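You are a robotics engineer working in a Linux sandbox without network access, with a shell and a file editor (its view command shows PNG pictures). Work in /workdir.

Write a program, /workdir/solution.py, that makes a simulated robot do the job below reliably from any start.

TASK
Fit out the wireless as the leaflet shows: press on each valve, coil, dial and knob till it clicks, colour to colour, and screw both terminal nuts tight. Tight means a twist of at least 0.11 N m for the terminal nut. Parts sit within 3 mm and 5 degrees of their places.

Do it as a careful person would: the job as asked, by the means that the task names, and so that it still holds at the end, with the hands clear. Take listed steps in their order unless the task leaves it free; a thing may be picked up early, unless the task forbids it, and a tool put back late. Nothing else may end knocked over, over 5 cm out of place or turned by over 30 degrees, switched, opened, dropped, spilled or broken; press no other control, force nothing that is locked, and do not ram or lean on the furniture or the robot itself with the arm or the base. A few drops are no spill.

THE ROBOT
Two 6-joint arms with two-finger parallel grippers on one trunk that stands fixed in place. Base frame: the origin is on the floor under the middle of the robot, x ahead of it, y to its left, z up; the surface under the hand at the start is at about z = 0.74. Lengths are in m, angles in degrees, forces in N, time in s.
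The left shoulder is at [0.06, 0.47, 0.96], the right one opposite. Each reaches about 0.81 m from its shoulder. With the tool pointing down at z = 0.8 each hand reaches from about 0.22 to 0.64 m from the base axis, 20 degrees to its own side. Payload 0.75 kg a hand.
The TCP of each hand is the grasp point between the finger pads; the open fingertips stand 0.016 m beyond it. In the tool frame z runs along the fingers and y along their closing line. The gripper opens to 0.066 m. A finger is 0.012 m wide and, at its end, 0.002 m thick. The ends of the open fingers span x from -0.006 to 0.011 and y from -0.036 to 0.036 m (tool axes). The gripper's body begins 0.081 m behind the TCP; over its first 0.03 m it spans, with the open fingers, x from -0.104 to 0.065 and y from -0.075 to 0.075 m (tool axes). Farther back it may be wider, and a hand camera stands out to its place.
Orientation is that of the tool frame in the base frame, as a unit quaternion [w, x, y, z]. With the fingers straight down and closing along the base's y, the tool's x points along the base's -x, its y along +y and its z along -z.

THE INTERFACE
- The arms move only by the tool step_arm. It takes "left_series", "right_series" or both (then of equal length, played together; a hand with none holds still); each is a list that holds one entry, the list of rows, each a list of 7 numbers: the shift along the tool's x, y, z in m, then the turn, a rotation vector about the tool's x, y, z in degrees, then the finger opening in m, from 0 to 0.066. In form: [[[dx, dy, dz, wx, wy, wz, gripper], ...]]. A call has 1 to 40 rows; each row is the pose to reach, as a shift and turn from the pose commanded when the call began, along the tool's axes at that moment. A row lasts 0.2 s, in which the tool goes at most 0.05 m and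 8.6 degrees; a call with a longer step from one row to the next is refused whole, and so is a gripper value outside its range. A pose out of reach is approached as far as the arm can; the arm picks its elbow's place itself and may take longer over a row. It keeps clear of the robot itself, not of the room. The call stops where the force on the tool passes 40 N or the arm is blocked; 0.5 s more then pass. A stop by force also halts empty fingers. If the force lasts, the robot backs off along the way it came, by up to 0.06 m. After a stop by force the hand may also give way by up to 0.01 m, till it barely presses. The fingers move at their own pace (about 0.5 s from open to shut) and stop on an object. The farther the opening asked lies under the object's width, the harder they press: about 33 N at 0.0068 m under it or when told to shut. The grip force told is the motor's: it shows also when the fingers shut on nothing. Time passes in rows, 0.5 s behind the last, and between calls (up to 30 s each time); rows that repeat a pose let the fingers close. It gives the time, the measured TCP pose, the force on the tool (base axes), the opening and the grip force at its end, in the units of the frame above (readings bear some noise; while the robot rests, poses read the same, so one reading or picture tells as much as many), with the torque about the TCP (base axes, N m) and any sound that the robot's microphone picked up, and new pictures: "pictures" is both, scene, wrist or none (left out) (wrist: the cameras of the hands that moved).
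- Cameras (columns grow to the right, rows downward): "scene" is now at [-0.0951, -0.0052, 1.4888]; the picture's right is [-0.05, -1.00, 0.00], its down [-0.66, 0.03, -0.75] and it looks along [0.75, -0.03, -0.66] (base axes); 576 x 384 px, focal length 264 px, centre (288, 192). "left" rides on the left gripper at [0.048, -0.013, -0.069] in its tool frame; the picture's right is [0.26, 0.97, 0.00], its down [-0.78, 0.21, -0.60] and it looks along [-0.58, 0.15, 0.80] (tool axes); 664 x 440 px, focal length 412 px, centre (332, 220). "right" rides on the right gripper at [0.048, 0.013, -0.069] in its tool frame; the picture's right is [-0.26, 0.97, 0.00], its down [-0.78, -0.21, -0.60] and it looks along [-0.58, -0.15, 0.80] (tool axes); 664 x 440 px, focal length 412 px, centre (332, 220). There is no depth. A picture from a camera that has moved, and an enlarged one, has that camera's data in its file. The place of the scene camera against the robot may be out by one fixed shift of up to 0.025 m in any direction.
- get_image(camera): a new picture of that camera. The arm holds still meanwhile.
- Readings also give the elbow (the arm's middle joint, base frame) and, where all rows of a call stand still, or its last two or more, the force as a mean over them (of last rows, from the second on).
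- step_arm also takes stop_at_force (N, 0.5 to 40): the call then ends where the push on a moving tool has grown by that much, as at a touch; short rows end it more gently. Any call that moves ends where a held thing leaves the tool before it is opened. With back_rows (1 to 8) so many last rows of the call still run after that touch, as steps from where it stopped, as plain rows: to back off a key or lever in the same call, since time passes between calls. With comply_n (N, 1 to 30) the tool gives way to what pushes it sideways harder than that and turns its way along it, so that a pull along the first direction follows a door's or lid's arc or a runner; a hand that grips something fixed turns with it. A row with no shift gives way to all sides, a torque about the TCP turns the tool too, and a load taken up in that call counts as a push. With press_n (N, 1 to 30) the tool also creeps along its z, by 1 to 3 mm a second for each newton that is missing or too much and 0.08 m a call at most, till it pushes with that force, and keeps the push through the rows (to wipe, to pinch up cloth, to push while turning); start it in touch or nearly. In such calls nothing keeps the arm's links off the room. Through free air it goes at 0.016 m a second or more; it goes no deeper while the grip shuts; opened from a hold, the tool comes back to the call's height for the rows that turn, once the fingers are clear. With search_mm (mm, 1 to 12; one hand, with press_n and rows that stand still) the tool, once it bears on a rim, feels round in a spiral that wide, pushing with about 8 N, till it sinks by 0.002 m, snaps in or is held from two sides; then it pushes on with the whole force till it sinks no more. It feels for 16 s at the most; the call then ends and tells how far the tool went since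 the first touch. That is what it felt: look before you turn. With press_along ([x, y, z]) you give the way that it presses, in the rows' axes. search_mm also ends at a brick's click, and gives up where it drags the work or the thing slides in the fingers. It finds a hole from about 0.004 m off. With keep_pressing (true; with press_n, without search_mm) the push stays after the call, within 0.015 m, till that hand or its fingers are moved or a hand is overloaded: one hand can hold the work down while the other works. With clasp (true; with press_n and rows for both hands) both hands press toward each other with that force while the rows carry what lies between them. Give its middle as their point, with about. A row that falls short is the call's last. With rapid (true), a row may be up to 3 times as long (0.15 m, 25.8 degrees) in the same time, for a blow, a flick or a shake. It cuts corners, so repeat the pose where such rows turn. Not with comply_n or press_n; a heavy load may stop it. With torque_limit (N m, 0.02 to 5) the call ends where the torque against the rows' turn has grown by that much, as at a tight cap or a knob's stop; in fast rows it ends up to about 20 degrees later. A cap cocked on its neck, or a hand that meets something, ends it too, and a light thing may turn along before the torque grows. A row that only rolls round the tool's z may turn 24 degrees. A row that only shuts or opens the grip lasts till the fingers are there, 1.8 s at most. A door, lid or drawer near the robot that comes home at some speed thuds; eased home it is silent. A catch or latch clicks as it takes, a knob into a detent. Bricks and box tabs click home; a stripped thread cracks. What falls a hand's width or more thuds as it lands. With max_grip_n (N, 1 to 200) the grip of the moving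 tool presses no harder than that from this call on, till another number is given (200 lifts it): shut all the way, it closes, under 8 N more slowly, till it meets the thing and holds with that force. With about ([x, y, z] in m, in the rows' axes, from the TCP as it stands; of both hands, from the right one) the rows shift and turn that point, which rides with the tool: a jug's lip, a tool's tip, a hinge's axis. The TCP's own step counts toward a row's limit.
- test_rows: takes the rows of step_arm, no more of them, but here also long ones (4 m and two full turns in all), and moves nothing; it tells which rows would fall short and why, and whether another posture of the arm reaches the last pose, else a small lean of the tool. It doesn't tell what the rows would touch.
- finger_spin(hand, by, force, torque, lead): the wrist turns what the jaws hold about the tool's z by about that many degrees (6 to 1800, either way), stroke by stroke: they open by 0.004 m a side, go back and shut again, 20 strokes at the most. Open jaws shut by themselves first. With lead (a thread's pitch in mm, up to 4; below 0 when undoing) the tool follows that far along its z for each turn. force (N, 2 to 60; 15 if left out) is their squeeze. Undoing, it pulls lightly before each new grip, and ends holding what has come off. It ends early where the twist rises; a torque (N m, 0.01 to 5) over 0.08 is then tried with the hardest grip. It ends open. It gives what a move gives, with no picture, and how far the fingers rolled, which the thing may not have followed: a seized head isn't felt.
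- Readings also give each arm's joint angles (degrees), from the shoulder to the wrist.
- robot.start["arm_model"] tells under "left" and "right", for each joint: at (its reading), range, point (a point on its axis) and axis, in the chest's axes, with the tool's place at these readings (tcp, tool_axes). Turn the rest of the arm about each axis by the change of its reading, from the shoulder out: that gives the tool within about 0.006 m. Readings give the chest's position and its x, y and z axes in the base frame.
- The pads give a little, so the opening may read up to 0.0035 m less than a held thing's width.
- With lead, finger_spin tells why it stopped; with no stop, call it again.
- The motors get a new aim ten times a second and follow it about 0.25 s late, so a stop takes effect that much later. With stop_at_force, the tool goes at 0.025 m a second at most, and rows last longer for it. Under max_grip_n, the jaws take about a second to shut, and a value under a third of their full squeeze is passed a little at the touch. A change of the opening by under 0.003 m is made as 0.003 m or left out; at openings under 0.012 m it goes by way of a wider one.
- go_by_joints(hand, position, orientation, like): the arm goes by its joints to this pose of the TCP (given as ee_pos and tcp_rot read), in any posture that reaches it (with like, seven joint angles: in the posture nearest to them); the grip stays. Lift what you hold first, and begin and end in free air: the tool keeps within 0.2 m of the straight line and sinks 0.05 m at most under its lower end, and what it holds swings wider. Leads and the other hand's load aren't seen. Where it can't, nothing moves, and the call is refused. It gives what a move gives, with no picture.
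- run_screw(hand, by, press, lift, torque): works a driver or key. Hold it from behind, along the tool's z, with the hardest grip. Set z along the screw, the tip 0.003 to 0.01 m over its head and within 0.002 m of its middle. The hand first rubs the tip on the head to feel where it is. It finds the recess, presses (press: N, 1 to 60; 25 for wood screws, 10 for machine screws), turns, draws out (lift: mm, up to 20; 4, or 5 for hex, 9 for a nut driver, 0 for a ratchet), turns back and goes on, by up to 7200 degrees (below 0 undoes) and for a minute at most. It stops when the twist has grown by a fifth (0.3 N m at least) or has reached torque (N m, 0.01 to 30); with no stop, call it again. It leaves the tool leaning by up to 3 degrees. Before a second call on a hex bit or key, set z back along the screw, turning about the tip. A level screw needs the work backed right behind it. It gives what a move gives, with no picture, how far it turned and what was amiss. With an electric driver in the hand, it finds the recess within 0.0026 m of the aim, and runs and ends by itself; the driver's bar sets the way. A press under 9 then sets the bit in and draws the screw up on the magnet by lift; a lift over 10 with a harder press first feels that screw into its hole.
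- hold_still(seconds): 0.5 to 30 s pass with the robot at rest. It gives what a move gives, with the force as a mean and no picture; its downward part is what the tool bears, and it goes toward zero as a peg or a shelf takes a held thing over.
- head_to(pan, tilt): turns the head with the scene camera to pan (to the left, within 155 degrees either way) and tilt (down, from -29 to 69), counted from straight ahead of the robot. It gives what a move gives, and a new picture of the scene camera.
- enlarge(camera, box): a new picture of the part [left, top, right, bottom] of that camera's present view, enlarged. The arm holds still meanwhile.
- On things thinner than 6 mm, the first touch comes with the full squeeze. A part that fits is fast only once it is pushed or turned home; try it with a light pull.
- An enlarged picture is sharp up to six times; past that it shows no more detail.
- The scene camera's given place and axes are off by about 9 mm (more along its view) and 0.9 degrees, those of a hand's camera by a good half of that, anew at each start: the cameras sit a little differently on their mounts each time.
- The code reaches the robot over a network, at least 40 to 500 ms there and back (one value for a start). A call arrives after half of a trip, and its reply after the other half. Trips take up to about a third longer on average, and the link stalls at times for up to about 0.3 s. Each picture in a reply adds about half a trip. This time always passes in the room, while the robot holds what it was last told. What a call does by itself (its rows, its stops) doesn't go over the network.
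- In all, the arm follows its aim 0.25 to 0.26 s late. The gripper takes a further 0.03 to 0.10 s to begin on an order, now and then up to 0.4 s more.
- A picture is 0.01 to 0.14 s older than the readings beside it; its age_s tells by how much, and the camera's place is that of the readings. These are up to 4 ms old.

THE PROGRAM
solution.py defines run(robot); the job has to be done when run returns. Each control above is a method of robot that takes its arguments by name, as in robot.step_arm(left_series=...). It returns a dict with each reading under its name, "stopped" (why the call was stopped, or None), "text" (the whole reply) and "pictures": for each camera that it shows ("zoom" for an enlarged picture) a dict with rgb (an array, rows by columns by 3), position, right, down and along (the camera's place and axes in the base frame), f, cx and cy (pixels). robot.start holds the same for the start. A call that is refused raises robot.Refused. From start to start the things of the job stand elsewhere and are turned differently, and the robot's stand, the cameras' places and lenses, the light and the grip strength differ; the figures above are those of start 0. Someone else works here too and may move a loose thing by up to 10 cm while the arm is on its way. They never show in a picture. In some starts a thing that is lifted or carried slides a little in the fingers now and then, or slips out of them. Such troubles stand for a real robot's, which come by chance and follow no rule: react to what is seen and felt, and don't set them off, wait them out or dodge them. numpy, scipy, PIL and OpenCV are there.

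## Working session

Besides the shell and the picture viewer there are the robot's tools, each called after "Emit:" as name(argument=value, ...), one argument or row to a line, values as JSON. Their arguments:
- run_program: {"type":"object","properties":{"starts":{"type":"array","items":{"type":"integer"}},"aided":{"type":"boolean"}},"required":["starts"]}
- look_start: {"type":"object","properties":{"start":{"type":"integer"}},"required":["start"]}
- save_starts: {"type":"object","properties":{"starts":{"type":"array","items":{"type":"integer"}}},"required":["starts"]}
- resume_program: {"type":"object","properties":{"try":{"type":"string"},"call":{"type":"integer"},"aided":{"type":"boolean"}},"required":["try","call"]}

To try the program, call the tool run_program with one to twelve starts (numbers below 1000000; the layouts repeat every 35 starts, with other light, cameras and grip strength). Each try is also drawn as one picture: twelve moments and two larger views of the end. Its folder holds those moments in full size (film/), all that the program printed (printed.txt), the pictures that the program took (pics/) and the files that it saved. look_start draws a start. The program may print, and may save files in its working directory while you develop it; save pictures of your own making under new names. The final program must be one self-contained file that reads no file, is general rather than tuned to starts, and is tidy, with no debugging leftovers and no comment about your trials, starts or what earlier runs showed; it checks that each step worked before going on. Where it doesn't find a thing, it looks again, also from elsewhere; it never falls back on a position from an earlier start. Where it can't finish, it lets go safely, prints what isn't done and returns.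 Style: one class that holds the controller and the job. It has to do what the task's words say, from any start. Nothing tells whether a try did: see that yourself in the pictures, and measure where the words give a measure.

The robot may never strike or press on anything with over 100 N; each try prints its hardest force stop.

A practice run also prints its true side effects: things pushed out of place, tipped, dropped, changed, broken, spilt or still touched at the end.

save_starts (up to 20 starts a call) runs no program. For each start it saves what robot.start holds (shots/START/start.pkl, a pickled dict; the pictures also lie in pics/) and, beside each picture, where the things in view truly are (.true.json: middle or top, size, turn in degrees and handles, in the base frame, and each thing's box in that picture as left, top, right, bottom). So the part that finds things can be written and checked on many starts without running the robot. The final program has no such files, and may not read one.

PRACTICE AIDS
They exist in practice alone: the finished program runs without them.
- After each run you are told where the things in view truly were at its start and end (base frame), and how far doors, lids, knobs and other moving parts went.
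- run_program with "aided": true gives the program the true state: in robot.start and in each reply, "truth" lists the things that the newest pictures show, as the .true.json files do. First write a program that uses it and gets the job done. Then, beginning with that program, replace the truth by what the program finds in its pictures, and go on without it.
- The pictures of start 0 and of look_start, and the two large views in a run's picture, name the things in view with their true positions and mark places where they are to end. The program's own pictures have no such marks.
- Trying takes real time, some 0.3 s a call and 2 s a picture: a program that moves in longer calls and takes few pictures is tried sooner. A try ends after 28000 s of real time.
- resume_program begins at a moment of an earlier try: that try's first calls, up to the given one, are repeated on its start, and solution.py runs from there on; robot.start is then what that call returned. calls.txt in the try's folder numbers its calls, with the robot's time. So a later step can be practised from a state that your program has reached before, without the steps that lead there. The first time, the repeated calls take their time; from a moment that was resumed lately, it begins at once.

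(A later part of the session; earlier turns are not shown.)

```bash
cd /workdir && cat src/e_sight.py; cat dev2.py; cat nuts.py; ls runs | tail -5; ls runs/051*
```

```text
    # ------------------------------------------------------------ seeing

    def camera(self, hand):
        """The place and axes of a hand's camera in the tool frame."""
        (t, R), error = self.mount[hand], self.state[CAMERA[hand]]
        return t + error[:3], exp(error[3:]) @ R

    def in_hand(self):
        """The held part in the tool frame."""
        (kind, t, R), error = self.held, self.state[IN_HAND]
        return Part(kind, t + error[:3], exp(error[3:]) @ R)

    def carrying(self):
        """The held part in the base frame."""
        (p, axes), (kind, t, R) = self.pose(self.holder), self.in_hand()
        return Part(kind, p + axes @ t, axes @ R)

    def forget(self, block, doubt):
        self.doubt[block] = self.doubt[:, block] = 0
        self.doubt[block, block] = doubt

    def jostle(self, by, hand):
        """Allow for the wireless and a hand having been pushed by about that much."""
        self.doubt[WIRELESS, WIRELESS] += np.diag([by, by, 4 * by]) ** 2
        self.doubt[PLAY[hand], PLAY[hand]] += np.eye(6) * by**2

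    def age(self, hand):
        """Let the play that was last seen in the joints fade with the way they have gone since."""
        q, k = self.joints(hand), PLAY[hand]
        keep = np.exp(-np.linalg.norm(q - self.last_seen[hand]) / 0.8 - 0.01)
        self.state[k] *= keep
        self.doubt[k] *= keep
        self.doubt[:, k] *= keep
        self.doubt[k, k] += np.diag(PLAY_SIZE**2) * (1 - keep**2)
        self.last_seen[hand] = q

    def eye(self, camera):
        """The place and axes of a camera in the base frame."""
        if camera == "scene":
            return self.head.t + self.state[HEAD][:3], exp(self.state[HEAD][3:]) @ self.head.R
        (p, axes), (t, R) = self.pose(camera), self.camera(camera)
        return p + axes @ t, axes @ R

    def view(self, camera, picture):
        return view_of(picture, *self.eye(camera))

    def picture(self, camera, at=None, zoom=1.0):
        """A new picture, enlarged round a point by zoom."""
        if camera in SIDE:
            self.age(camera)
        if zoom == 1:
            return self.call("get_image", camera=camera)["pictures"][camera]
        whole = self.view(camera, self.robot.start["pictures"][camera])
        half = np.array(whole.rgb.shape[1::-1]) / (2 * zoom)
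        middle = np.clip(project(whole, at), half, (2 * zoom - 1) * half)
        box = np.r_[middle - half, middle + half].astype(int).tolist()
        return self.call("enlarge", camera=camera, box=box)["pictures"]["zoom"]

    def hands_in(self, camera):
        """Clouds of points that stand in a camera's way: its own fingers, and the other hands and forearms."""
        hulls = []
        for hand in SIDE:
            (p, R), points = self.pose(hand), hand_points(hand, self.width(hand))
            hulls += [p + part @ R.T for part in finger_hulls(self.width(hand))]
            if hand != camera:
                joint = lattice(*[[-0.03, 0.03]] * 3)
                forearm = np.vstack([p - HAND * R[:, 2] + joint, self.reply[hand + "_elbow"] + joint])
                hulls += [p + points[points[:, 2] < -0.06] @ R.T, forearm]
        return hulls

    def seeming(self, camera, t):
        """How errors in the state make a thing at t seem shifted and turned to a camera."""
        H, from_eye = np.zeros((6, STATES)), -carried(t - self.eye(camera)[0])
        if camera == "scene":
            H[:, HEAD] = from_eye
        else:
            p, R, J = forward(camera, self.posture(camera))
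            H[:, OFFSET[camera]] = H[:, PLAY[camera]] = -carried(t - p) @ J
            H[:, CAMERA[camera]] = from_eye @ np.kron(np.eye(2), R)
        return H

    def swaying(self, t):
        """How errors in the state shift and turn the held part at t."""
        p, R, J = forward(self.holder, self.posture(self.holder))
        H = np.zeros((6, STATES))
        H[:, OFFSET[self.holder]] = H[:, PLAY[self.holder]] = carried(t - p) @ J
        H[:, IN_HAND] = np.kron(np.eye(2), R)
        return H

    def correct(self, expect, outline, blur, agree, least=16):
        """Fit an outline, by at least so many points, and take that into the state; a surprise has to agree better.

        expect() gives the view, the thing's pose, and how errors in the state bear on that pose.
        """
        before = self.state.copy()
        for final in (False, True):
            view, t, R, H = expect()
            expected = H @ self.doubt @ H.T + blur
            fit, firm = locate(view, outline, t, R, expected * 4, least), np.linalg.inv(expected)
            if fit is None or fit.agree < agree + min(0.15, 10 / fit.count, 0.006 * fit.shift @ firm @ fit.shift):
                self.state = before
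                return None
            gain = self.doubt @ H.T @ firm
            self.state += gain @ fit.shift
            if final or np.abs(fit.shift * [1, 1, 1, 0.2, 0.2, 0.2]).max() < 0.006:
                self.doubt -= gain @ (expected - np.linalg.inv(fit.weight / 4 + firm)) @ gain.T
                return fit

    def fitted_hulls(self):
        return [hull_of(self.on_panel(place, place.kind.home)) for place in self.fitted]

    def hidden_by_parts(self):
        """The pillars of the fitted parts in the frame of the wireless."""
        return [(x, y + dy, r + 1, PANEL - 1, PANEL + kind.home * 1000 + top + 1)
                for kind, (x, y) in self.fitted for dy, r, top in kind.pillars]

    def see_wireless(self, camera, picture):
        """Fit the wireless to a picture; failing that, try whether the arm's waist has gone through its backlash."""

        def expect():
            t, R = self.wireless()
            H, hulls = self.seeming(camera, t), self.hands_in(camera)
            H[[0, 1, 5], WIRELESS] = np.eye(3)
            if self.holder:
                hulls.append(hull_of(self.carrying()))
            return blinded(self.view(camera, picture), hulls), t, R, H

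        outline = partial(wireless_outline, pillars=self.hidden_by_parts())
        see = partial(self.correct, expect, outline, spread(0.1, 0.03))
        fit = see(0.5)
        for swing in BACKLASH if camera in SIDE and fit is None else ():
            self.state[PLAY[camera].start] += swing
            if fit := see(0.56, 60):
                break
            self.state[PLAY[camera].start] -= swing
        return fit

    def see_held(self, camera, picture):
        """Fit the held part to a picture, but for what has sunk into a socket.

        The holding hand's own camera sees too little of a coil's block to go by it.
        """

        def expect():
            (_, t, R), view = self.carrying(), self.view(camera, picture)
            across = self.pose(self.holder)[1][:, 1]
            near_side = across * np.sign((view.t - t) @ across)
            hulls = [hull for hull in self.hands_in(camera) if ((hull - t) @ near_side).max() > 0]
            hulls += [hull for hull in self.fitted_hulls() if (hull.mean(0) - t)[:2] @ (view.t - t)[:2] > 0]
            return blinded(view, [] if own else hulls), t, R, self.seeming(camera, t) + self.swaying(t)

        def outline(eye):
            table = kind.outline(eye)
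            return table[table[:, 2] > (17 if own and kind in COILS.values() else sunk * 1000 + 2)]

        (kind, foot, _), own = self.carrying(), camera == self.holder
        rims = [self.on_panel(place, kind.meets).t - foot for place in PLACES if place.kind is kind and kind.tall]
        sunk, top = max((rim[2] for rim in rims if np.linalg.norm(rim) < 0.025), default=-1), kind.pillars[0][2]
        lever, ray = carried(-top / 2000 * UP), np.r_[foot - self.eye(camera)[0], 0, 0, 0]
        blur = lever @ spread(0.2, 0.8 if own else 70 / top) @ lever.T
        blur += np.outer(ray, ray) * (0.015 if own else 0.5 / top) ** 2
        return self.correct(expect, outline, blur, 0.5 if own else 0.54)

    def see_fingers(self, hand):
        """Find where the camera sits on the hand, from the fingers at two openings."""
        sights, (t, R) = [], MOUNT[hand]
        for opening in (0.03, WIDEST):
            picture = self.set_fingers(hand, opening, pictures="wrist")["pictures"][hand]
            sights.append((view_of(picture, t, R), partial(finger_outline, self.width(hand))))
        pose = np.zeros(3), np.eye(3), spread(4, 0.4)
        depths = np.outer(np.arange(-0.012, 0.013, 0.003), np.r_[R[:, 2], 0, 0, 0])
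        fits = [align(sights, *pose, vote(*sight, *pose, 70, depths)[1]) for sight in sights]
        fit = max(fits, key=lambda fit: fit.agree)
        if fit.agree > 0.55:
            self.mount[hand] = fit.R.T @ (t - fit.t), fit.R.T @ R

    def viewpoint(self, hand, point, distance, lean, heading):
        """The tool pose at which the hand's camera looks at a point from that distance, leaning more if it must."""
        t, axes = MOUNT[hand]
        for lean in np.arange(lean, 1.2, 0.05):
            R = tool_axes(heading, lean)
            p = point - R @ (t + distance * axes[:, 2])
            if stretch(hand, p, R) < 0.575:
                break
        return p, R

    def find_wireless(self):
        """Search the head's picture for the wireless, which faces the robot more or less; gives that picture."""
        for tilt in (48, 42, 54):
            if self.head is None or tilt != 48:
                self.head = view_of(self.call("head_to", pan=0, tilt=tilt)["pictures"]["scene"])
            t, R = self.wireless()[0], turn(2, -np.pi / 2)
            picture = self.picture("scene", t - [0.04, 0, 0], 2.8)
            if self.doubt[WIRELESS, WIRELESS].any() and self.see_wireless("scene", picture):
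                return picture
            outline = partial(wireless_outline, pillars=self.hidden_by_parts())
            doubt, turns = spread([100, 100, 1], [0.1, 0.1, 4]), np.outer(np.radians(np.arange(-40, 41, 4)), ROLL)
            _, found = vote(self.view("scene", picture), outline, t, R, doubt, 96, turns)
            self.state[WIRELESS] = *(t + found[:3])[:2], azimuth(R[:, 0]) + found[5]
            self.forget(WIRELESS, np.diag([0.04, 0.04, 0.05]) ** 2)
            if self.see_wireless("scene", picture):
                return picture
        raise RuntimeError("the wireless is not to be seen")

    def calibrate(self, hand):
        """Look at the wireless from several postures, to learn the errors of the arm's joints."""
        good = 0
        for lean, distance, swing in ((20, 0.33, 0), (25, 0.26, 30), (50, 0.28, 0),
                                      (10, 0.24, -25), (30, 0.36, 15), (15, 0.3, -10)):
            t, R = self.wireless()
            point = t + R @ [-0.04 * SIDE[hand], 0.01, 0.06 + max(0.0, np.radians(lean - 35) * distance)]
            heading = azimuth(point - SHOULDER[hand]) + np.radians(swing) * SIDE[hand]
            self.travel(hand, inverse(hand, *self.viewpoint(hand, point, distance, np.radians(lean), heading)))
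            good += self.see_wireless(hand, self.picture(hand)) is not None
            if good == 4:
                self.calibrated.append(hand)
                self.park(hand)
                return
        raise RuntimeError(f"the {hand} camera does not see the wireless")
import pickle,time,atexit,cv2,traceback
import sol
from sol import *
np.set_printoptions(precision=1,suppress=True,linewidth=200)
D=np.radians
_settle=sol.settle
def settle_noted(view,part,mm,deg):
    r=_settle(view,part,mm,deg)
    if mm in(3,5): Dev.me.note('  S%d'%mm,part.kind.name,*(('%.2f'%r[0],(r[1].t-part.t)*1000) if r else ('NONE',)))
    return r
sol.settle=settle_noted
class Dev(Fitter):
    """logs everything; detail goes to trace.txt, only say() is printed"""
    def __init__(s,robot):
        Dev.me=s; s.log=[]; s.n=0; s.truth=robot.start.get('truth') or []; s.tr=open('trace.txt','w')
        super().__init__(robot)
        atexit.register(s.save)
    def save(s): pickle.dump(s.log,open('log.pkl','wb')); s.tr.flush()
    def snapshot(s):
        k=lambda p:(p.kind.name+('#%d'%FALLS[UPRIGHT[p.kind.name]].index(p.kind) if p.kind.fall else ''),*p[1:])
        return dict(state=s.state.copy(),doubt=s.doubt.astype(np.float64).copy(),mount=dict(s.mount),aim=dict(s.aim),astray={h:v.copy() for h,v in s.astray.items()},opening=dict(s.opening),last_seen=dict(s.last_seen),holder=s.holder,held=s.held and k(s.held),loose=[k(p) for p in s.loose],fitted=[PLACES.index(p) for p in s.fitted],tight=[PLACES.index(p) for p in s.tight],origin=s.origin and k(s.origin),calibrated=list(s.calibrated),head=s.head and (s.head.t,s.head.R,s.head.f))
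    def note(s,*a): print(s.n,*a,file=s.tr)
    def say(s,*a): print(s.n,*a); s.note(*a)
    def call(s,name,**k):
        before=s.snapshot()
        r=super().call(name,**k); s.n+=1
        if r.get('truth'): s.truth=r['truth']
        by=[f.name for f in traceback.extract_stack()[:-1] if f.filename.endswith('sol.py')]
        e={a:b for a,b in r.items() if a!='pictures'}; e.update(n=s.n,name=name,args=k,before=before,by=by)
        e['cams']={c:dict(p,rgb=cv2.imencode('.jpg',p['rgb'],[cv2.IMWRITE_JPEG_QUALITY,96,cv2.IMWRITE_JPEG_SAMPLING_FACTOR,cv2.IMWRITE_JPEG_SAMPLING_FACTOR_444])[1]) for c,p in (r.get('pictures') or {}).items()}
        s.log.append(e)
        if name=='step_arm':
            h='left' if 'left_series' in k else 'right'; x=''
            if s.holder==h:
                c=s.carrying(); pl=min(PLACES,key=lambda p:np.linalg.norm(s.on_panel(p).t-c.t)); d=(c.t-s.on_panel(pl).t)*1000
                if np.linalg.norm(d)<45: x='off %s tilt %.1f'%(d,np.degrees(np.arccos(min(1,c.R[2,2]))))
            s.note(h[0],'.'.join(b for b in by if b not in('run','fit','send','call','play')),len(k[h+'_series'][0]),'F',np.array(r[h+'_ft_force']),'Tz',r[h+'_wrist_torque'][2],'w',r[h+'_gripper_width'],x,r.get('heard') or '')
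        if r.get('stopped'): (s.note if 'screw' in by or 'search_mm' in k else s.say)('STOP',by[-4:-1],r['stopped'][:200])
        if any('out of reach' in a for a in r): s.note('SHORT')
        if r.get('heard') and r['heard']!='snap': s.say('heard',r['heard'])
        return r
    def see_wireless(s,c,p):
        f=super().see_wireless(c,p); s.fitnote('  W',c,f); return f
    def see_held(s,c,p):
        f=super().see_held(c,p); s.fitnote('  H',c,f); return f
    def fitnote(s,tag,c,f): s.note(tag,c,*(('%.2f/%d'%(f.agree,f.count),f.shift[:3]*1000,np.degrees(f.shift[3:])) if f else ('NONE',)))
    def look(s,place):
        ok=super().look(place); d=s.carrying().t-s.on_panel(place).t; k=s.thing(place.kind.name,s.carrying().t); w=s.thing('wireless'); x=''
        if k and w: x='true %s tilt %s'%((np.r_[k['centre'][:2],k['foot_top_z'][0]]-np.r_[w['centre'][:2],TABLE])*1000-turn(2,D(w['yaw']))@[*place.at,PANEL],k['tilt'])
        s.note('LOOK',d*1000,'tilt %.1f'%np.degrees(np.arccos(min(1,s.carrying().R[2,2]))),x); return ok
    def set_in(s,place,heading,feel):
        if s.flip and (PLACES.index(place)+s.flip)%2: feel=not feel
        ok=super().set_in(place,heading,feel); s.note('SETIN',place.kind.name.replace(' ','_'),'feel' if feel else 'sight',ok); return ok
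    flip=0
    def seems_gone(s,part):
        r=super().seems_gone(part); s.note('GONE?',r); return r
    def forecast(s,places):
        s.quiet=True; c=super().forecast(places); s.quiet=False; return c
    quiet=False
    def plan(s,place):
        g=super().plan(place)
        if not s.quiet: s.note('PLAN',PLACES.index(place),place.kind.name,g.hand,'lean %.0f cost %.0f'%(np.degrees(g.lean),g.cost),g.part.t*1000,g.goal.t*1000)
        return g
    def fit(s,place):
        super().fit(place); s.note('FITTED',place.kind.name)
    def screw(s,place):
        super().screw(place); s.note('TIGHT')
    def nut_height(s,h,p):
        r=super().nut_height(h,p); k=s.thing('nut',s.on_panel(p).t); (s.note if r<.007 else s.say)('NUT at %.1f'%(r*1000),k and k['centre'][2]); return r
    def make_room(s,part):
        s.say('MAKE ROOM',part.kind.name,part.t*1000); super().make_room(part); s.say('  moved',s.loose[-1].kind.name,s.loose[-1].t*1000)
    def turn_over(s,part):
        s.say('TURN OVER',part.kind.name,part.t*1000,'tip %.0f'%np.degrees(part.kind.fall.tip)); super().turn_over(part)
    def prepare(s):
        if s.n: s.note('PREPARE again')
        super().prepare(); m=s.missing()
        (s.say if m else s.note)('missing',[k.name for k in m])
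    def attempt(s,step,*a):
        def wrapped(*a):
            try: step(*a)
            except Exception as e: s.say('MISHAP',type(e).__name__,str(e)[:150]); s.mishaps+=1; s.save(); raise
        if s.mishaps>s.patience: return False
        return super().attempt(wrapped,*a)
    mishaps=0; patience=8
    def run(s):
        super().run()
        s.say('END fitted',len(s.fitted),'tight',len(s.tight),'t',s.reply['t']); s.save()
    def thing(s,name,near=None):
        c=[t for t in s.truth if name in t['name']]
        if near is not None: c.sort(key=lambda t:np.linalg.norm(np.array(t['centre'])[:2]-np.array(near)[:2]))
        return c[0] if c else None
    def resume(s,run,start,n):
        import glob
        L=pickle.load(open(glob.glob(f'/workdir/runs/{run:03d}_start{start}/log.pkl')[0],'rb')); L={e['n']:e for e in L}; b=L[n+1]['before']
        K={p.kind.name:p.kind for p in PLACES}; P=lambda p:Part(K[p[0]],*p[1:])
        for k in ('state','doubt','mount','aim','astray','opening','last_seen','holder'): setattr(s,k,b[k])
        s.held=b['held'] and P(b['held']); s.loose=[P(p) for p in b['loose']]; s.fitted=[PLACES[i] for i in b['fitted']]; s.tight=[PLACES[i] for i in b['tight']]
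        s.origin=b.get('origin') and P(b['origin']); s.calibrated=b.get('calibrated',list(SIDE)); s.ready=True
        s.head=b['head'] and View(None,*b['head'],0,{}); s.n=n
        s.reply=[e for k,e in L.items() if k<=n and 'left_ee_pos' in e][-1]
        s.robot.start['pictures']=pickle.load(open(f'/workdir/shots/{start%35}/start.pkl','rb'))['pictures']
        return s
from dev2 import *
class Nuts(Dev):
    def run(s):
        for p in LEAFLET[0]: s.attempt(s.finish,p)
        s.park_both(); s.save()
051_start152
051_start153
051_start154
051_start155
051_start156
runs/051_start145:
calls.txt
film
film.png
log.pkl
pics
printed.txt
solution.py
trace.txt

runs/051_start146:
calls.txt
film
film.png
log.pkl
pics
printed.txt
solution.py
trace.txt

runs/051_start147:
calls.txt
film
film.png
log.pkl
pics
printed.txt
solution.py
trace.txt

runs/051_start148:
calls.txt
film
film.png
log.pkl
pics
printed.txt
solution.py
trace.txt

runs/051_start149:
calls.txt
film
film.png
log.pkl
pics
printed.txt
solution.py
trace.txt

runs/051_start150:
calls.txt
film
film.png
log.pkl
pics
printed.txt
solution.py
trace.txt

runs/051_start151:
calls.txt
film
film.png
log.pkl
pics
printed.txt
solution.py
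trace.txt

runs/051_start152:
calls.txt
film
film.png
log.pkl
pics
printed.txt
solution.py
trace.txt

runs/051_start153:
calls.txt
film
film.png
log.pkl
pics
printed.txt
solution.py
trace.txt

runs/051_start154:
calls.txt
film
film.png
log.pkl
pics
printed.txt
solution.py
trace.txt

runs/051_start155:
calls.txt
film
film.png
log.pkl
pics
printed.txt
solution.py
trace.txt

runs/051_start156:
calls.txt
film
film.png
log.pkl
pics
printed.txt
solution.py
trace.txt
```

```bash
cd /workdir && cat tr.sh; ./tr.sh 051 153 60 175 | cut -c1-190
```

```text
#!/bin/sh
# tr.sh run start from to [all]
f=$(ls -d runs/$(printf %03d $1)_start$2/ | head -1)trace.txt
awk -v a=$3 -v b=$4 '$1>=a && $1<=b' $f | { if [ -z "$5" ]; then grep -v "^[0-9]*   [HWS]"; else cat; fi; } | cut -c1-170 | sed 's/set_in\.//; s/attempt.//; s/screw\./s./; s/travel.move/tm/; s/set_fingers/fing/; s/lower.nudge/ln/; s/  */ /g; s/\[ /[/g'ls: cannot access 'runs/041_start153/': No such file or directory
awk: fatal: cannot open file `trace.txt' for reading: No such file or directory
```

```bash
cd /workdir && ./tr.sh 51 153 60 150 all| cut -c1-190
```

```text
60 l finish.ln 4 F [4.2 -3.9 6.1] Tz 0.08 w 0.0249 off [0.3 -1.5 16.6] tilt 0.2 
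61 l finish.ln 4 F [2.7 -3.8 6.3] Tz 0.02 w 0.0249 off [0.8 -1.5 16.3] tilt 0.6 
62 W left 0.73/160 [-0.2 -0.4 -0.1] [-0.1 -0. 0.1]
62 H left 0.65/108 [0.1 -0.1 -0. ] [0.1 0.3 0. ]
63 W right 0.64/346 [-0. 0. -0.7] [-0.1 -0.1 0. ]
63 H right 0.78/44 [-2.5 -2.6 2.1] [2.5 -2. -0.2]
63 LOOK [0.2 -0. 16.4] tilt 6.0 true [0.3 -0.6 15. ] tilt 5
63 SETIN terminal_nut sight False
64 r finish.watch.park.tm 12 F [0.8 -0.1 -6.7] Tz 0.1 w 0.0661 
65 r finish.watch.tm 17 F [-10.4 -4.1 1.4] Tz 0.16 w 0.0661 
66 l finish.move 11 F [1.5 -2.6 3.6] Tz 0.01 w 0.0249 off [1.2 1.4 29.2] tilt 0.2 
67 l finish.ln 4 F [-4. 7.5 5.6] Tz 0.11 w 0.0249 off [-2.5 0.1 18.8] tilt 0.6 
68 W left 0.71/202 [0. 0.4 0.5] [0.1 -0. 0. ]
68 H left 0.64/108 [-0.2 -0. -0. ] [-0.3 0.1 -0. ]
69 W right 0.77/271 [-1.3 -1.6 4.7] [0. -0.3 0.2]
69 H right 0.74/81 [-0.1 0.2 0.1] [2.8 0.6 -0. ]
69 LOOK [-2.2 -0.4 18.4] tilt 0.5 true [-2.7 -0.6 18. ] tilt 0
70 l finish.ln 4 F [-4.3 4. 5.6] Tz -0.01 w 0.0249 off [-1.2 -1. 16.9] tilt 0.1 
71 l finish.ln 2 F [1.5 -2.9 5.2] Tz 0.0 w 0.0249 off [-0.5 -1.3 16.7] tilt 0.3 
72 l finish.ln 3 F [-4.3 5.5 8.8] Tz 0.02 w 0.0249 off [0.3 -2. 16.6] tilt 0.8 
73 W left 0.70/198 [0.8 0.1 -0.1] [0. -0.1 0. ]
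73 H left 0.65/108 [-0.7 0.6 0.3] [-0.5 -0.2 -0. ]
74 W right 0.77/264 [-0.1 -0. 0.1] [0. 0. -0.1]
74 H right 0.77/81 [-0.6 -1.1 0.6] [3.5 1.2 -0. ]
74 LOOK [-0.3 -2. 16.9] tilt 1.0 true [-0.7 -1.6 17. ] tilt 1
74 SETIN terminal_nut sight False
75 l finish.move 8 F [-1. 2.8 4.6] Tz 0.06 w 0.0249 off [1. -0.9 33.5] tilt 0.2 
76 l finish.ln 5 F [-0.3 -2.8 4. ] Tz 0.0 w 0.0249 off [1.5 -1.5 25.1] tilt 0.5 
77 W left 0.75/214 [0.1 -0.2 0.3] [-0. -0.1 0.1]
77 H left 0.64/108 [-0.3 0.4 0.2] [-0.1 -0.2 -0. ]
78 W right 0.77/272 [0.1 -0.1 0.5] [0.1 0.1 -0.1]
78 H right 0.76/81 [-0.3 0.5 -0.1] [3.8 1.6 -0.1]
78 LOOK [1.7 -1.4 24.7] tilt 0.4 true [1.3 -0.6 24. ] tilt 0
79 l finish.ln 3 F [2. -2.5 3.5] Tz 0.0 w 0.0249 off [2. 0.7 20. ] tilt 0.3 
80 l finish.ln 4 F [2. -2.7 3. ] Tz 0.05 w 0.0249 off [-1.2 -1.1 18.3] tilt 0.2 
81 l finish.ln 4 F [-0.8 0.6 4. ] Tz -0.02 w 0.0249 off [0.6 1. 16.5] tilt 0.4 
82 l finish.feel 3 F [0.9 -0.9 -0.2] Tz 0.07 w 0.0241 off [2.6 -2.2 3.4] tilt 2.7 
82 STOP ['fit', 'set_in', 'feel'] stopped in row 3 (left hand): it sank and bears again, or is held from two sides; the commanded pose is now the measured one
82 SHORT
83 W left 0.56/178 [1. 0.4 -0.1] [0.2 0. 0.1]
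83 H left 0.60/108 [2.5 -2.5 -0.5] [-0.1 0.3 0. ]
84 W right 0.74/270 [0. 1.4 -0.4] [-0. -0. -0.2]
84 H right NONE
84 LOOK [9.9 -11.2 0.7] tilt 3.2 true [-0.7 -0.6 10. ] tilt 0
84 SETIN terminal_nut feel False
85 r finish.watch.park.tm 16 F [9.4 2.8 1.8] Tz 0.08 w 0.0661 
86 r finish.watch.tm 11 F [-3.5 -6.5 1.4] Tz -0.19 w 0.0661 
87 l finish.move 12 F [-1. 2.4 -1.1] Tz 0.02 w 0.0241 off [8.4 -9.3 0.9] tilt 2.5 
87 STOP ['set_in', 'move', 'send'] stopped in row 4 (left hand): the force on the tool passed its limit at 40 N (the readings are from after the stop); the commanded pose
87 MISHAP RuntimeError the left hand does not get where it is to go
87 PREPARE again
88 l prepare.withdraw.move 11 F [2.9 -2.9 -0.5] Tz -0.01 w 0.0241 off [6.6 -8.4 0.5] tilt 1.2 
88 STOP ['withdraw', 'move', 'send'] stopped in row 4 (left hand): the force on the tool passed its limit at 40 N (the readings are from after the stop); the commanded po
88 PREPARE again
89 l prepare.withdraw.move 11 F [2.2 -3.4 -0.4] Tz 0.0 w 0.0241 off [5.4 -7.4 0.2] tilt 0.7 
89 STOP ['withdraw', 'move', 'send'] stopped in row 3 (left hand): the force on the tool passed its limit at 40 N (the readings are from after the stop); the commanded po
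89 PREPARE again
90 l prepare.withdraw.move 11 F [2.7 -3.7 -0.7] Tz -0.03 w 0.0241 off [4.6 -6.9 0.3] tilt 0.5 
90 STOP ['withdraw', 'move', 'send'] stopped in row 3 (left hand): the force on the tool passed its limit at 40 N (the readings are from after the stop); the commanded po
90 PREPARE again
91 l prepare.withdraw.move 11 F [0.6 -2.4 0.1] Tz -0.01 w 0.0241 off [3. -5.7 -0. ] tilt 0.8 
91 STOP ['withdraw', 'move', 'send'] stopped in row 3 (left hand): the force on the tool passed its limit at 40 N (the readings are from after the stop); the commanded po
91 PREPARE again
92 l prepare.withdraw.move 11 F [3.2 -4.8 -1.3] Tz 0.02 w 0.0241 off [1.5 -4.6 -0.1] tilt 1.7 
92 STOP ['withdraw', 'move', 'send'] stopped in row 4 (left hand): the force on the tool passed its limit at 40 N (the readings are from after the stop); the commanded po
92 PREPARE again
93 l prepare.withdraw.move 11 F [4.7 -6.5 -2.1] Tz -0.02 w 0.0241 off [-0.6 -2.9 -0.2] tilt 3.2 
93 STOP ['withdraw', 'move', 'send'] stopped in row 4 (left hand): the force on the tool passed its limit at 40 N (the readings are from after the stop); the commanded po
93 PREPARE again
94 l prepare.withdraw.move 11 F [2. -3.2 0.6] Tz -0.01 w 0.0241 off [-2. -1.7 -0.3] tilt 3.8 
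94 STOP ['withdraw', 'move', 'send'] stopped in row 3 (left hand): the force on the tool passed its limit at 40 N (the readings are from after the stop); the commanded po
94 PREPARE again
95 l prepare.withdraw.move 11 F [3.3 -4.5 0.5] Tz 0.01 w 0.0241 off [-3.2 -0.6 -0.4] tilt 4.9 
95 STOP ['withdraw', 'move', 'send'] stopped in row 4 (left hand): the force on the tool passed its limit at 40 N (the readings are from after the stop); the commanded po
95 PREPARE again
96 l prepare.withdraw.move 11 F [3.2 -4.7 0.7] Tz -0.01 w 0.0241 off [-5.1 1.1 -0.8] tilt 6.3 
96 STOP ['withdraw', 'move', 'send'] stopped in row 4 (left hand): the force on the tool passed its limit at 40 N (the readings are from after the stop); the commanded po
96 PREPARE again
97 l prepare.withdraw.move 11 F [4.4 -5.6 1.1] Tz -0.04 w 0.0241 off [-6.7 2.7 -0.9] tilt 7.6 
97 STOP ['withdraw', 'move', 'send'] stopped in row 4 (left hand): the force on the tool passed its limit at 40 N (the readings are from after the stop); the commanded po
97 PREPARE again
98 l prepare.withdraw.move 11 F [3.8 -3.4 1.9] Tz -0.06 w 0.0244 off [-8.8 4.4 -0.9] tilt 8.9 
98 STOP ['withdraw', 'move', 'send'] stopped in row 4 (left hand): the force on the tool passed its limit at 40 N (the readings are from after the stop); the commanded po
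98 PREPARE again
99 l prepare.withdraw.move 11 F [2.8 -4.8 1.6] Tz -0.05 w 0.0244 off [-11.7 7. -1. ] tilt 10.9 
99 STOP ['withdraw', 'move', 'send'] stopped in row 4 (left hand): the force on the tool passed its limit at 40 N (the readings are from after the stop); the commanded po
99 PREPARE again
100 l prepare.withdraw.move 11 F [4.1 -5.1 1.9] Tz -0.04 w 0.0244 off [-14.5 9.9 -1.4] tilt 12.9 
100 STOP ['withdraw', 'move', 'send'] stopped in row 5 (left hand): the force on the tool passed its limit at 40 N (the readings are from after the stop); the commanded p
100 PREPARE again
101 l prepare.withdraw.move 11 F [4.7 -5.9 2.4] Tz -0.04 w 0.0244 off [-17.8 13.1 -1.4] tilt 15.1 
101 STOP ['withdraw', 'move', 'send'] stopped in row 5 (left hand): the force on the tool passed its limit at 40 N (the readings are from after the stop); the commanded p
101 PREPARE again
102 l prepare.withdraw.move 11 F [1. -1.7 1.8] Tz -0.05 w 0.0244 off [-20.9 15.9 -1.6] tilt 16.8 
102 STOP ['withdraw', 'move', 'send'] stopped in row 4 (left hand): the force on the tool passed its limit at 40 N (the readings are from after the stop); the commanded p
102 PREPARE again
103 l prepare.withdraw.move 11 F [5.3 -6.8 1.7] Tz 0.0 w 0.0244 off [-23.2 18.5 -1.5] tilt 18.3 
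103 STOP ['withdraw', 'move', 'send'] stopped in row 5 (left hand): the force on the tool passed its limit at 40 N (the readings are from after the stop); the commanded p
103 PREPARE again
104 l prepare.withdraw.move 11 F [5.1 -6.4 3.9] Tz 0.0 w 0.0244 off [-24.8 19.9 -1.8] tilt 19.0 
104 STOP ['withdraw', 'move', 'send'] stopped in row 4 (left hand): the force on the tool passed its limit at 40 N (the readings are from after the stop); the commanded p
104 PREPARE again
105 l prepare.withdraw.move 11 F [-7.7 8.7 -0.5] Tz 0.03 w 0.0244 off [-30.1 25.6 -1.5] tilt 22.0 
105 STOP ['withdraw', 'move', 'send'] stopped in row 5 (left hand): the force on the tool passed its limit at 40 N (the readings are from after the stop); the commanded p
105 PREPARE again
106 l prepare.withdraw.move 11 F [-2. 1.9 4.8] Tz -0.03 w 0.0244 
106 STOP ['withdraw', 'move', 'send'] stopped in row 5 (left hand): the force on the tool passed its limit at 40 N (the readings are from after the stop); the commanded p
106 PREPARE again
107 l prepare.withdraw.move 11 F [4.7 -4.2 4.2] Tz 0.0 w 0.0244 
107 STOP ['withdraw', 'move', 'send'] stopped in row 5 (left hand): the force on the tool passed its limit at 40 N (the readings are from after the stop); the commanded p
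107 PREPARE again
108 l prepare.withdraw.move 11 F [5.4 -7.1 0.9] Tz -0.02 w 0.0244 
108 STOP ['withdraw', 'move', 'send'] stopped in row 5 (left hand): the force on the tool passed its limit at 40 N (the readings are from after the stop); the commanded p
108 PREPARE again
109 l prepare.withdraw.move 10 F [-12.8 14.5 -4.1] Tz 0.02 w 0.0244 
110 r prepare.withdraw.move 5 F [1.3 0.3 -7.5] Tz 0.18 w 0.0661 
111 r prepare.withdraw.park.tm 10 F [0.7 0.2 -6.8] Tz 0.06 w 0.0661 
112 l prepare.withdraw.set_down.tm 17 F [-4.7 1. 5.6] Tz -0.01 w 0.0244 
113 H left NONE
114 l prepare.withdraw.set_down.move 3 F [-5.6 0.8 6.8] Tz -0.07 w 0.0244 
115 l prepare.withdraw.set_down.nudge 6 F [3.6 -2.1 4. ] Tz -0.04 w 0.0244 
116 l prepare.withdraw.set_down.nudge 3 F [3.4 -0.6 2.5] Tz -0.03 w 0.0244 
117 l prepare.withdraw.set_down.let_go.ease 3 F [0.4 -0.8 1. ] Tz 0.1 w 0.0244 
118 l prepare.withdraw.set_down.let_go.fing 3 F [0.2 -1.4 0.6] Tz 0.08 w 0.0342 
119 l prepare.withdraw.set_down.park.tm 20 F [-6.4 3.4 -3.8] Tz -0.12 w 0.0342 
120 l prepare.withdraw.set_down.park.tm 9 F [-7.1 1.6 -4.7] Tz -0.06 w 0.0342 
121 W scene NONE
121 W scene 0.80/620 [-0.2 0. 0.2] [0. 0. -0.]
124 l prepare.survey.survey_views.tm 9 F [-11.3 1.5 -2. ] Tz -0.03 w 0.0661 
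126 l prepare.survey.survey_views.park.tm 9 F [9.3 -1.6 1. ] Tz -0.04 w 0.0661 
127 r prepare.survey.survey_views.tm 9 F [-9.9 -1.4 -1.7] Tz 0.0 w 0.0661 
129 r prepare.survey.survey_views.park.tm 9 F [7.2 2.1 1.1] Tz 0.06 w 0.0661 
129 missing []
129 PLAN 2 knob left lean 45 cost 1 [455. 221.9 739.5] [583.1 31.7 796.5]
130 l finish.fetch.take.inspect.tm 9 F [-6. 4.3 3.9] Tz -0.03 w 0.0661 
132 l finish.fetch.take.reach_for.tm 8 F [-4.6 3.2 5.9] Tz -0.06 w 0.0409 
133 l finish.fetch.take.pick_up.move 4 F [-5.9 4. 5.5] Tz -0.09 w 0.0409 
134 S3 knob 0.74 [-0.3 0. 1.1]
135 l finish.fetch.take.pick_up.nudge 7 F [2.8 -2.5 5.6] Tz 0.11 w 0.0409 
136 S3 knob 0.51 [-1.2 0.6 0.5]
137 l finish.fetch.take.pick_up.nudge 2 F [2.1 -2.5 4.5] Tz 0.1 w 0.0409 
138 l finish.fetch.take.pick_up.close_on.fing 3 F [-0.3 0.1 6.9] Tz -0.08 w 0.0249 
139 l finish.fetch.take.pick_up.move 4 F [5.9 -3.3 -11.3] Tz 0.1 w 0.0249 
140 H left 0.61/82 [0.5 -0.4 -0.3] [-0.8 -1.4 -0. ]
141 l finish.tm 12 F [-13.4 12.8 2. ] Tz 0.03 w 0.0249 off [-3.1 -1.7 36.7] tilt 0.2 
142 r finish.watch.tm 15 F [-10.1 -6.7 0.1] Tz 0.02 w 0.0661 
143 W left 0.80/264 [-0.5 0.6 0.5] [-0.1 -0.1 -0.1]
143 H left 0.70/82 [0.3 -0.2 -0.1] [0.1 0.3 0. ]
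144 W right 0.81/301 [0.3 -1. 0.8] [-0.1 -0.2 0.1]
144 H right 0.77/51 [0.2 0.7 -0.2] [2.4 -0.2 -0. ]
144 LOOK [-2.2 -2.5 36.3] tilt 0.7 true [-1.9 -2.5 36. ] tilt 2
145 l finish.move 4 F [-3.8 2.4 3.4] Tz 0.0 w 0.0249 off [-0.5 1.8 22.3] tilt 0.6 
146 l finish.ln 3 F [-13.1 12. 2.6] Tz 0.04 w 0.0249 off [-0.5 -0.2 20.7] tilt 0.7 
147 W left 0.76/204 [-0.1 0.2 -0.3] [-0. -0. -0.]
147 H left 0.66/82 [0.5 -0.3 -0.1] [-0.2 -0.4 0. ]
148 W right 0.81/302 [1. 0.4 -0.1] [0.1 -0. 0. ]
148 H right 0.84/52 [0.5 1.4 -0.6] [1.8 -0.4 -0. ]
148 LOOK [-0.3 -0.4 21. ] tilt 0.5 true [0.1 -0.5 20. ] tilt 2
149 l finish.ln 3 F [-5.1 4.5 4.4] Tz -0.02 w 0.0249 off [-0.4 -1.1 17.5] tilt 0.5 
150 l finish.ln 3 F [7.3 -7.3 0.8] Tz -0.02 w 0.0249 off [-1.6 1.6 13.5] tilt 0.8 
```

```bash
cd /workdir && cat src/f_find.py; cat src/g_plan.py
```

```text
    # ------------------------------------------------------------ finding the loose parts

    def clear_view(self, camera, picture):
        """A view without the hands and the parts that are on the wireless."""
        return blinded(self.view(camera, picture), self.hands_in(camera) + self.fitted_hulls())

    def ground(self, view):
        """The points of the table and the panel that a view shows."""
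        (t, R), (rows, columns) = self.wireless(), view.rgb.shape[:2]
        pixels = lattice(np.arange(0, columns, 3), np.arange(0, rows, 3), [0])[:, :2]
        rays = np.c_[(pixels - view.c) / view.f, np.ones(len(pixels))] @ view.R.T
        rays /= np.minimum(rays[:, 2:], -1e-3)
        low, high = (np.c_[view.t[:2] + rays[:, :2] * (z - view.t[2]), np.full(len(rays), z)]
                     for z in (TABLE, TABLE + PANEL / 1000))
        under, panel = ((np.abs((points - t) @ R[:, :2]) < FOOTPRINT).all(1) for points in (low, high))
        table = ~panel & ~under & (np.abs(low[:, :2] - [0.54, 0]) < [0.33, 0.58]).all(1)
        table &= (low[:, 0] < t[0] + 0.22) | (np.abs(low[:, 1] - t[1]) > 0.2)
        return np.vstack([low[table], high[panel]])

    def survey_views(self):
        """Views of the table, first from the head and then from the hands."""
        yield self.clear_view("scene", self.find_wireless())
        for side in SIDE.values():
            picture = self.picture("scene", np.array([0.5, 0.3 * side, TABLE]), 780 / self.head.f)
            yield self.clear_view("scene", picture)
        for x, y, swing in ((0.62, 0.3, -30), (0.62, 0.32, 35), (0.42, 0.25, 0), (0.55, 0.05, 0)):
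            for hand, side in SIDE.items():
                point = np.array([x, y * side, TABLE])
                heading = azimuth(point - SHOULDER[hand]) + np.radians(swing) * side
                self.opening[hand] = WIDEST
                self.travel(hand, inverse(hand, *self.viewpoint(hand, point, 0.34, 0.1, heading)))
                view = self.clear_view(hand, self.picture(hand))
                self.park(hand)
                yield view

    def missing(self):
        """The kinds of the parts that are neither on the wireless nor known on the table."""
        kinds = [place.kind for place in PLACES if place not in self.fitted]
        for part in self.loose:
            kinds.remove(UPRIGHT[part.kind.name])
        return kinds

    def search(self, views, kinds, near, within):
        """Note the part of one of these kinds that the views show within a distance of a point; gives it, or None."""
        known, sights = [hull_of(part) for part in self.loose], []
        for view in views:
            feet = self.ground(view)
            in_reach = cdist(feet, [*SHOULDER.values()]).min(1) < 0.8
            sights.append((blinded(view, known), feet[in_reach & (cdist(feet, [near])[:, 0] < within)]))
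        part = best_spotted(sights, kinds, near)
        if part is not None:
            self.loose.append(part)
        return part

    def survey(self):
        """Find all the loose parts anew; those that are not found standing are sought lying near the last grip."""
        self.park_both()
        kinds = {place.kind for place in PLACES if place not in self.fitted}
        before, found, views = self.loose, [], []
        for view in self.survey_views():
            views.append(view)
            found += spot(view, kinds, self.ground(view))
            self.loose = []
            for _, part in sorted(found, key=lambda scored: -scored[0]):
                if part.kind in self.missing() and all(apart(part, other) > 0.022 for other in self.loose):
                    self.loose.append(part)
            if len(views) >= 3 and not self.missing():
                break
        if self.last_grip is None:
            return
        for kind in self.missing():
            lying = [part.t for part in before if part.kind.fall and part.kind.name == kind.name]
            self.search(views, FALLS[kind], (lying or [self.last_grip])[0], 0.4)
        for part in self.loose:
            unmoved = any(old.kind is part.kind and apart(old, part) < 0.012 for old in before)
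            if part.kind.fall or not unmoved:
                self.examine(part)

    def examine(self, part):
        """Look from close by at how a part rests; gives it as it is now seen, or None."""
        hand, kind = nearer_hand(part.t), UPRIGHT[part.kind.name]
        others, guess, views = [other for other in self.loose if other is not part], part._replace(kind=kind), []
        self.loose, self.opening[hand] = others + [guess], WIDEST
        for pose in self.vantages(hand, guess, azimuth(part.t - SHOULDER[hand]))[:3]:
            self.travel(hand, inverse(hand, *pose))
            views.append(self.clear_view(hand, self.picture(hand)))
        self.park(hand)
        self.loose = others
        return self.search(views, [kind] + FALLS[kind], part.t, 0.07)

    def vantages(self, hand, part, heading):
        """Roomy tool poses in which a hand's camera has a part in plain sight, looking about along a heading."""
        top, points, options = part.kind.pillars[0][2] / 1000, hand_points(hand, WIDEST), []
        target, pillars, others = part.t + top / 3 * UP, self.pillars(), self.pillars(part)
        for back, lean, swing in lattice([0, 0.04, 0.08, 0.14], [-0.4, -0.1, 0.2, 0.4, 0.6], np.arange(-3, 4) * 0.3):
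            p, R = self.viewpoint(hand, target, 0.17 + top + back, lean, heading + swing)
            hidden = self.clearance(np.linspace(target, p + R @ MOUNT[hand][0], 16)[2:], others) < 0.008
            cost = (back / 0.04) ** 2 + (1 + R[2, 2]) * 30 + 2 * (lean < 0) + (swing / 0.3) ** 2 + 10 * hidden
            options.append((cost + self.strain(hand, p - 0.015 * UP, R, points, pillars), swing, (p, R)))
        return best_apart(options, np.inf)

    def inspect(self, hand, part, heading):
        """Look at a part and its neighbours from close by; gives the part as it is now seen."""
        k = next(k for k, other in enumerate(self.loose) if other is part)
        self.opening[hand] = WIDEST
        for pose in self.vantages(hand, part, heading)[:3]:
            self.travel(hand, inverse(hand, *pose))
            view = self.clear_view(hand, self.picture(hand))
            seen = [settle(view, other, 8, 15) or (0, None) for other in self.loose]
            if seen[k][0] > 0.52:
                self.loose = [new if agree > 0.6 or old is part else old
                              for old, (agree, new) in zip(self.loose, seen)]
                return self.loose[k]
        raise RuntimeError(f"the {part.kind.name} is not where it was")

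    def seems_gone(self, part):
        """Whether the head has a clear view of a part's place and does not see the part there."""
        view = self.clear_view("scene", self.picture("scene", part.t + 0.03 * UP, 6.0))
        agree, seen = settle(view, part, 5, 10) or (0, None)
        return seen is not None and agree < 0.4

    # ------------------------------------------------------------ planning

    def hold_on(self, part, lean, heading):
        """Where a standing part is pinched, and the tool's axes; a leaning hand holds higher, to spare its tips."""
        return (part.kind.grip + 0.005 * min(lean, 0.5)) * UP, tool_axes(heading, lean)

    def grip_pose(self, part, pinch, R):
        """The tool pose at which the pads meet at a point of a part."""
        return part.t + part.R @ pinch - R @ PINCH, R

    def strain(self, hand, p, R, points, pillars, reserve=0.0):
        """The cost of a tool pose, from the arm's stretch, the room round the hand, and the way left to its joints."""
        reach = stretch(hand, p, R)
        if reach < 0.26 or max(reach, stretch(hand, p + 0.035 * UP, R)) > 0.6:
            return np.inf
        gap, q = self.clearance(p + points @ R.T, pillars, 0.015 * (points[:, 2] > -0.012)), seed(hand, p, R)
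        _, shoulder, _, _, wrist, roll = q - self.state[OFFSET[hand]]
        if gap < 0.001 or shoulder > LOWEST or wrist > 2.1 or abs(roll) > 2.9:
            return np.inf
        lack = np.maximum([reach - 0.53, 0.016 - gap, shoulder + 0.06 + reserve - LOWEST, 0.1 - abs(wrist)], 0)
        return ((lack / [0.025, 0.003, 0.02, 0.06]) ** 2).sum() + 1.5 * q[3] ** 2

    def grips(self, hand, part, but=None, taking=False):
        """For each lean, the least cost of holding a part as it stands, and the heading that gives it.

        A flat part turns to fit the fingers that take it, and has a little play on its pins. Pressing a part home
        takes a reserve of the shoulder's way.
        """
        radial, pillars = azimuth(part.t - SHOULDER[hand]), self.pillars(but)
        points = hand_points(hand, gape(part.kind) if taking else part.kind.width + 0.009)
        if part.kind.flat:
            skews = np.arange(-5, 6) * np.radians(5 if taking else 1.2)
            headings, extra = half_turns_off(azimuth(part.R[:, 1])) + skews, (skews / (0.1 if taking else 0.022)) ** 2
        else:
            swings = np.radians(np.arange(-90, 91, 10))
            headings, extra = radial + swings, swings**2

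        def cost(lean, heading):
            pose = self.grip_pose(part, *self.hold_on(part, lean, heading))
            return self.strain(hand, *pose, points, pillars, 0 if taking else 0.04) + lean**2

        costs = np.array([[cost(lean, heading) for heading in headings] for lean in LEANS]) + extra
        return costs.min(1), headings[costs.argmin(1)]

    def transfer(self, hand, part, pick, goal, put):
        """The best grasp for taking a part to where goal stands, given the grips at both ends."""
        costs = pick[0] + put[0] + self.wary[hand]
        k = costs.argmin()
        return Grasp(costs[k], hand, part, LEANS[k], pick[1][k], goal, turn(2, put[1][k] - np.pi / 2 * part.kind.flat))

    def free_spots(self, kind, areas):
        """Parts of a kind at the roomiest spot of each area, where one may be set down to be taken afresh."""
        pillars, foot = self.pillars(), body_of(kind) * [1, 1, 0]
        for x, y in areas:
            spots = lattice(x + np.array([0.03, 0, -0.03]), y + np.array([0, 0.03, -0.03]), [TABLE])
            room = np.array([min(0.045, self.room(t + foot, pillars)) for t in spots])
            if room.max() > 0.025:
                yield Part(kind, spots[room.argmax()], turn(2, -np.pi / 2))

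    def righting(self, hand, part):
        """How to stand a fallen part up: the cost, the tool's axes at the grip, and the pinch and axes at the release.

        A part that cannot be turned as it lies is first laid where it can.
        """
        kind, (pinch, axis, swings, tip, rise, yields) = part.kind, part.kind.fall
        points, pillars = hand_points(hand, gape(kind)), self.pillars(part)
        leans = np.radians(np.arange(-55, 76, 5))
        holds = [tool_axes(side, lean) for side in (np.pi / 2, -np.pi / 2) for lean in leans]

        def costs(at, axes):
            return [self.strain(hand, at - R @ PINCH, R, points, pillars) + 1 - R[2, 2] ** 2 for R in axes @ holds]

        swung = [part.R @ exp(np.multiply(axis, swing)) for swing in swings]
        picks = np.array([costs(part.t + part.R @ pinch + LIFT, axes) for axes in swung])
        picks += kind.flat * (np.array(swings)[:, None] / 0.25) ** 2
        spots = [(t, turn(2, heading)) for _, t, _ in self.free_spots(UPRIGHT[kind.name], FRONT + SIDES)
                 for heading in np.arange(12) * np.pi / 6 if t[1] * SIDE[hand] > -0.05]
        ends = [(t + rise * UP + R @ turn(0, tip) @ LIFT, R @ turn(0, tip)) for t, R in spots]
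        ends += [(t + pinch[2] * UP + LIFT, R) for t, R in spots
                 if self.room(hull_of(Part(kind, t - R @ pinch, R)), pillars) > 0.02]
        puts = np.reshape([costs(*end) for end in ends], (-1, len(holds)))
        turned, laid = puts[:len(spots)], puts[len(spots):]
        laid += (laid + turned.min(0, initial=np.inf)).min(1, keepdims=True) + 12
        total = picks[:, None] + puts
        if not yields:
            total[np.abs(swings) > 0.01, :len(spots)] = np.inf
        if not np.isfinite(total).any():
            return np.inf, None, None
        swing, end, hold = np.unravel_index(total.argmin(), total.shape)
        return total.min(), swung[swing] @ holds[hold], (ends[end][0], ends[end][1] @ holds[hold])

    def plan(self, place):
        """Choose a part for a place and a grasp that takes it there, or first to a spot where it is better got at."""
        parts = [part for part in self.loose if part.kind is place.kind]
        if not parts:
            raise RuntimeError(f"no {place.kind.name} is to be seen")

        def both(*args):
            return {hand: self.grips(hand, *args) for hand in SIDE}

        def best(part, pick, goal, put):
            grasps = [self.transfer(hand, part, pick[hand], goal, put[hand]) for hand in SIDE]
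            return min(grasps, key=lambda grasp: grasp.cost)

        def route(part, pick, other, put):
            goal = self.on_panel(other, other.kind.home)
            grasps = [best(part, pick, goal, put)]
            for spot, grips in spots:
                first = best(part, pick, spot, grips)
                grasps.append(first._replace(cost=first.cost + best(spot, grips, goal, put).cost + 12))
            return min(grasps, key=lambda grasp: grasp.cost)

        others = [other for other in PLACES if other.kind is place.kind and other not in self.fitted + [place]]
        picks = [(part, both(part, part, True)) for part in parts]
        puts = [(other, both(self.on_panel(other, other.kind.home), other)) for other in [place] + others]
        spots = [(spot, both(spot, None, True)) for spot in self.free_spots(place.kind, FRONT)]
        routes = [[route(*pick, *put) for pick in picks] for put in puts]
        costs = np.minimum([[grasp.cost for grasp in row] for row in routes], 1e3)
        costs[0] = costs[0] * 1.1 - 1e4
        return routes[0][linear_sum_assignment(costs)[1][0]]

    def forecast(self, places):
        """What it would cost to fit these places in this order."""
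        loose, fitted, total = self.loose, self.fitted, 0.0
        try:
            for place in places:
                grasp = self.plan(place)
                total += grasp.cost
                self.loose = [part for part in self.loose if part is not grasp.part]
                self.fitted = self.fitted + [place]
        except RuntimeError:
            total = np.inf
        self.loose, self.fitted = loose, fitted
        return total

    def in_order(self, step):
        """The places of one of the leaflet's steps, from the end where the parts are best got at."""
        cost = self.forecast(step)
        return step[::-1] if cost > 20 and self.forecast(step[::-1]) < cost - 5 else step
```

```bash
cd /workdir && grep -n "Kind\b\|^NUT\|^KNOB\|^DIAL\|^COILS\|^VALVES\|^PLACES\|^LEAFLET\|meets" src/c_shapes.py | head -30; sed -n '/^Kind = /,/^def /p' src/c_shapes.py | head -30; cat ed.py
```

```text
11:KNOB_SPINDLES = [(x, 10) for x in COLUMNS]
12:DIAL_SPINDLES = [(-45, -48), (-128, -48)]
194:Kind = namedtuple("Kind", [
202:    "meets",  # how high over the panel it stands as it meets its place
215:    return Kind(name, partial(coil_outline, colour, r), pillars, (6, 16 + 1.63 * r), tint,
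216:                grip=0.02 + r / 1000, width=0.019, meets=0.012, home=0.0, flat=True)
220:    return Kind(name, partial(valve_outline, colour), ((0, 19.5, 88),), (15, 14), tint,
221:                grip=0.06, width=0.036, meets=0.011, home=0.0, tall=True)
224:NUT = Kind("terminal nut", nut_outline, ((0, 13, 16),), (12.5, 11), (-0.68, 0.21, -0.72),
225:           grip=0.0125, width=0.025, meets=0.017, home=0.004)
226:KNOB = Kind("knob", knob_outline, ((0, 13, 19),), (10.3, 19), (0.48, -0.14, 0.23),
227:            grip=0.013, width=0.025, meets=0.0135, home=0.0005)
228:DIAL = Kind("dial", dial_outline, ((0, 17, 24), (0, 28.5, 5)), (16.5, 14), (-1.25, 0.33, -0.26),
229:            grip=0.017, width=0.032, meets=0.0135, home=0.0005)
230:COILS = {PURPLE: coil_kind("purple coil", PURPLE, 22, (-0.35, 0.17, 0.79)),
232:VALVES = {RED: valve_kind("red valve", RED, (-0.85, 0.89, -0.36)),
236:LEAFLET = ([Place(NUT, at) for at in POSTS],
241:PLACES = [place for step in LEAFLET for place in step]
Kind = namedtuple("Kind", [
    "name",
    "outline",
    "pillars",  # its body, each pillar as (y, radius, top)
    "ring",  # the (radius, height) at which its colour is judged
    "tint",  # how much lighter, redder and bluer that ring is than the table
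    "grip",  # the height at which it is held
    "width",  # its width there
    "meets",  # how high over the panel it stands as it meets its place
    "home",  # how high it stands when it is home
    "flat",  # whether it has to be taken by its faces
    "tall",  # whether it sinks into a socket
    "fall",  # for a fallen part, how it is to be gripped and turned up
], defaults=[False, False, None])
Fall = namedtuple("Fall", "pinch axis swings tip rise yields")
Part = namedtuple("Part", "kind t R")
Place = namedtuple("Place", "kind at")


def coil_kind(name, colour, r, tint):
def sub(fn,a,b):
    fn=fn if '.' in fn else __import__('glob').glob(f'/workdir/src/{fn}_*.py')[0]
    s=open(fn).read(); assert s.count(a)==1,(fn,a,s.count(a)); open(fn,'w').write(s.replace(a,b))
def method(fn,name,new):
    """replace a whole def (method or function) by new text"""
    import re
    fn=__import__('glob').glob(f'/workdir/src/{fn}_*.py')[0]; s=open(fn).read()
    m=re.search(r'^( *)def '+name+r'\(',s,re.M); ind=m.group(1)
    e=re.search(r'\n\n+(?= {0,%d}\S)'%len(ind),s[m.start():]); end=m.start()+e.start() if e else len(s.rstrip('\n'))
    open(fn,'w').write(s[:m.start()]+new.strip('\n')+s[end:] if new.strip() else s[:m.start()]+s[end:].lstrip('\n'))
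```

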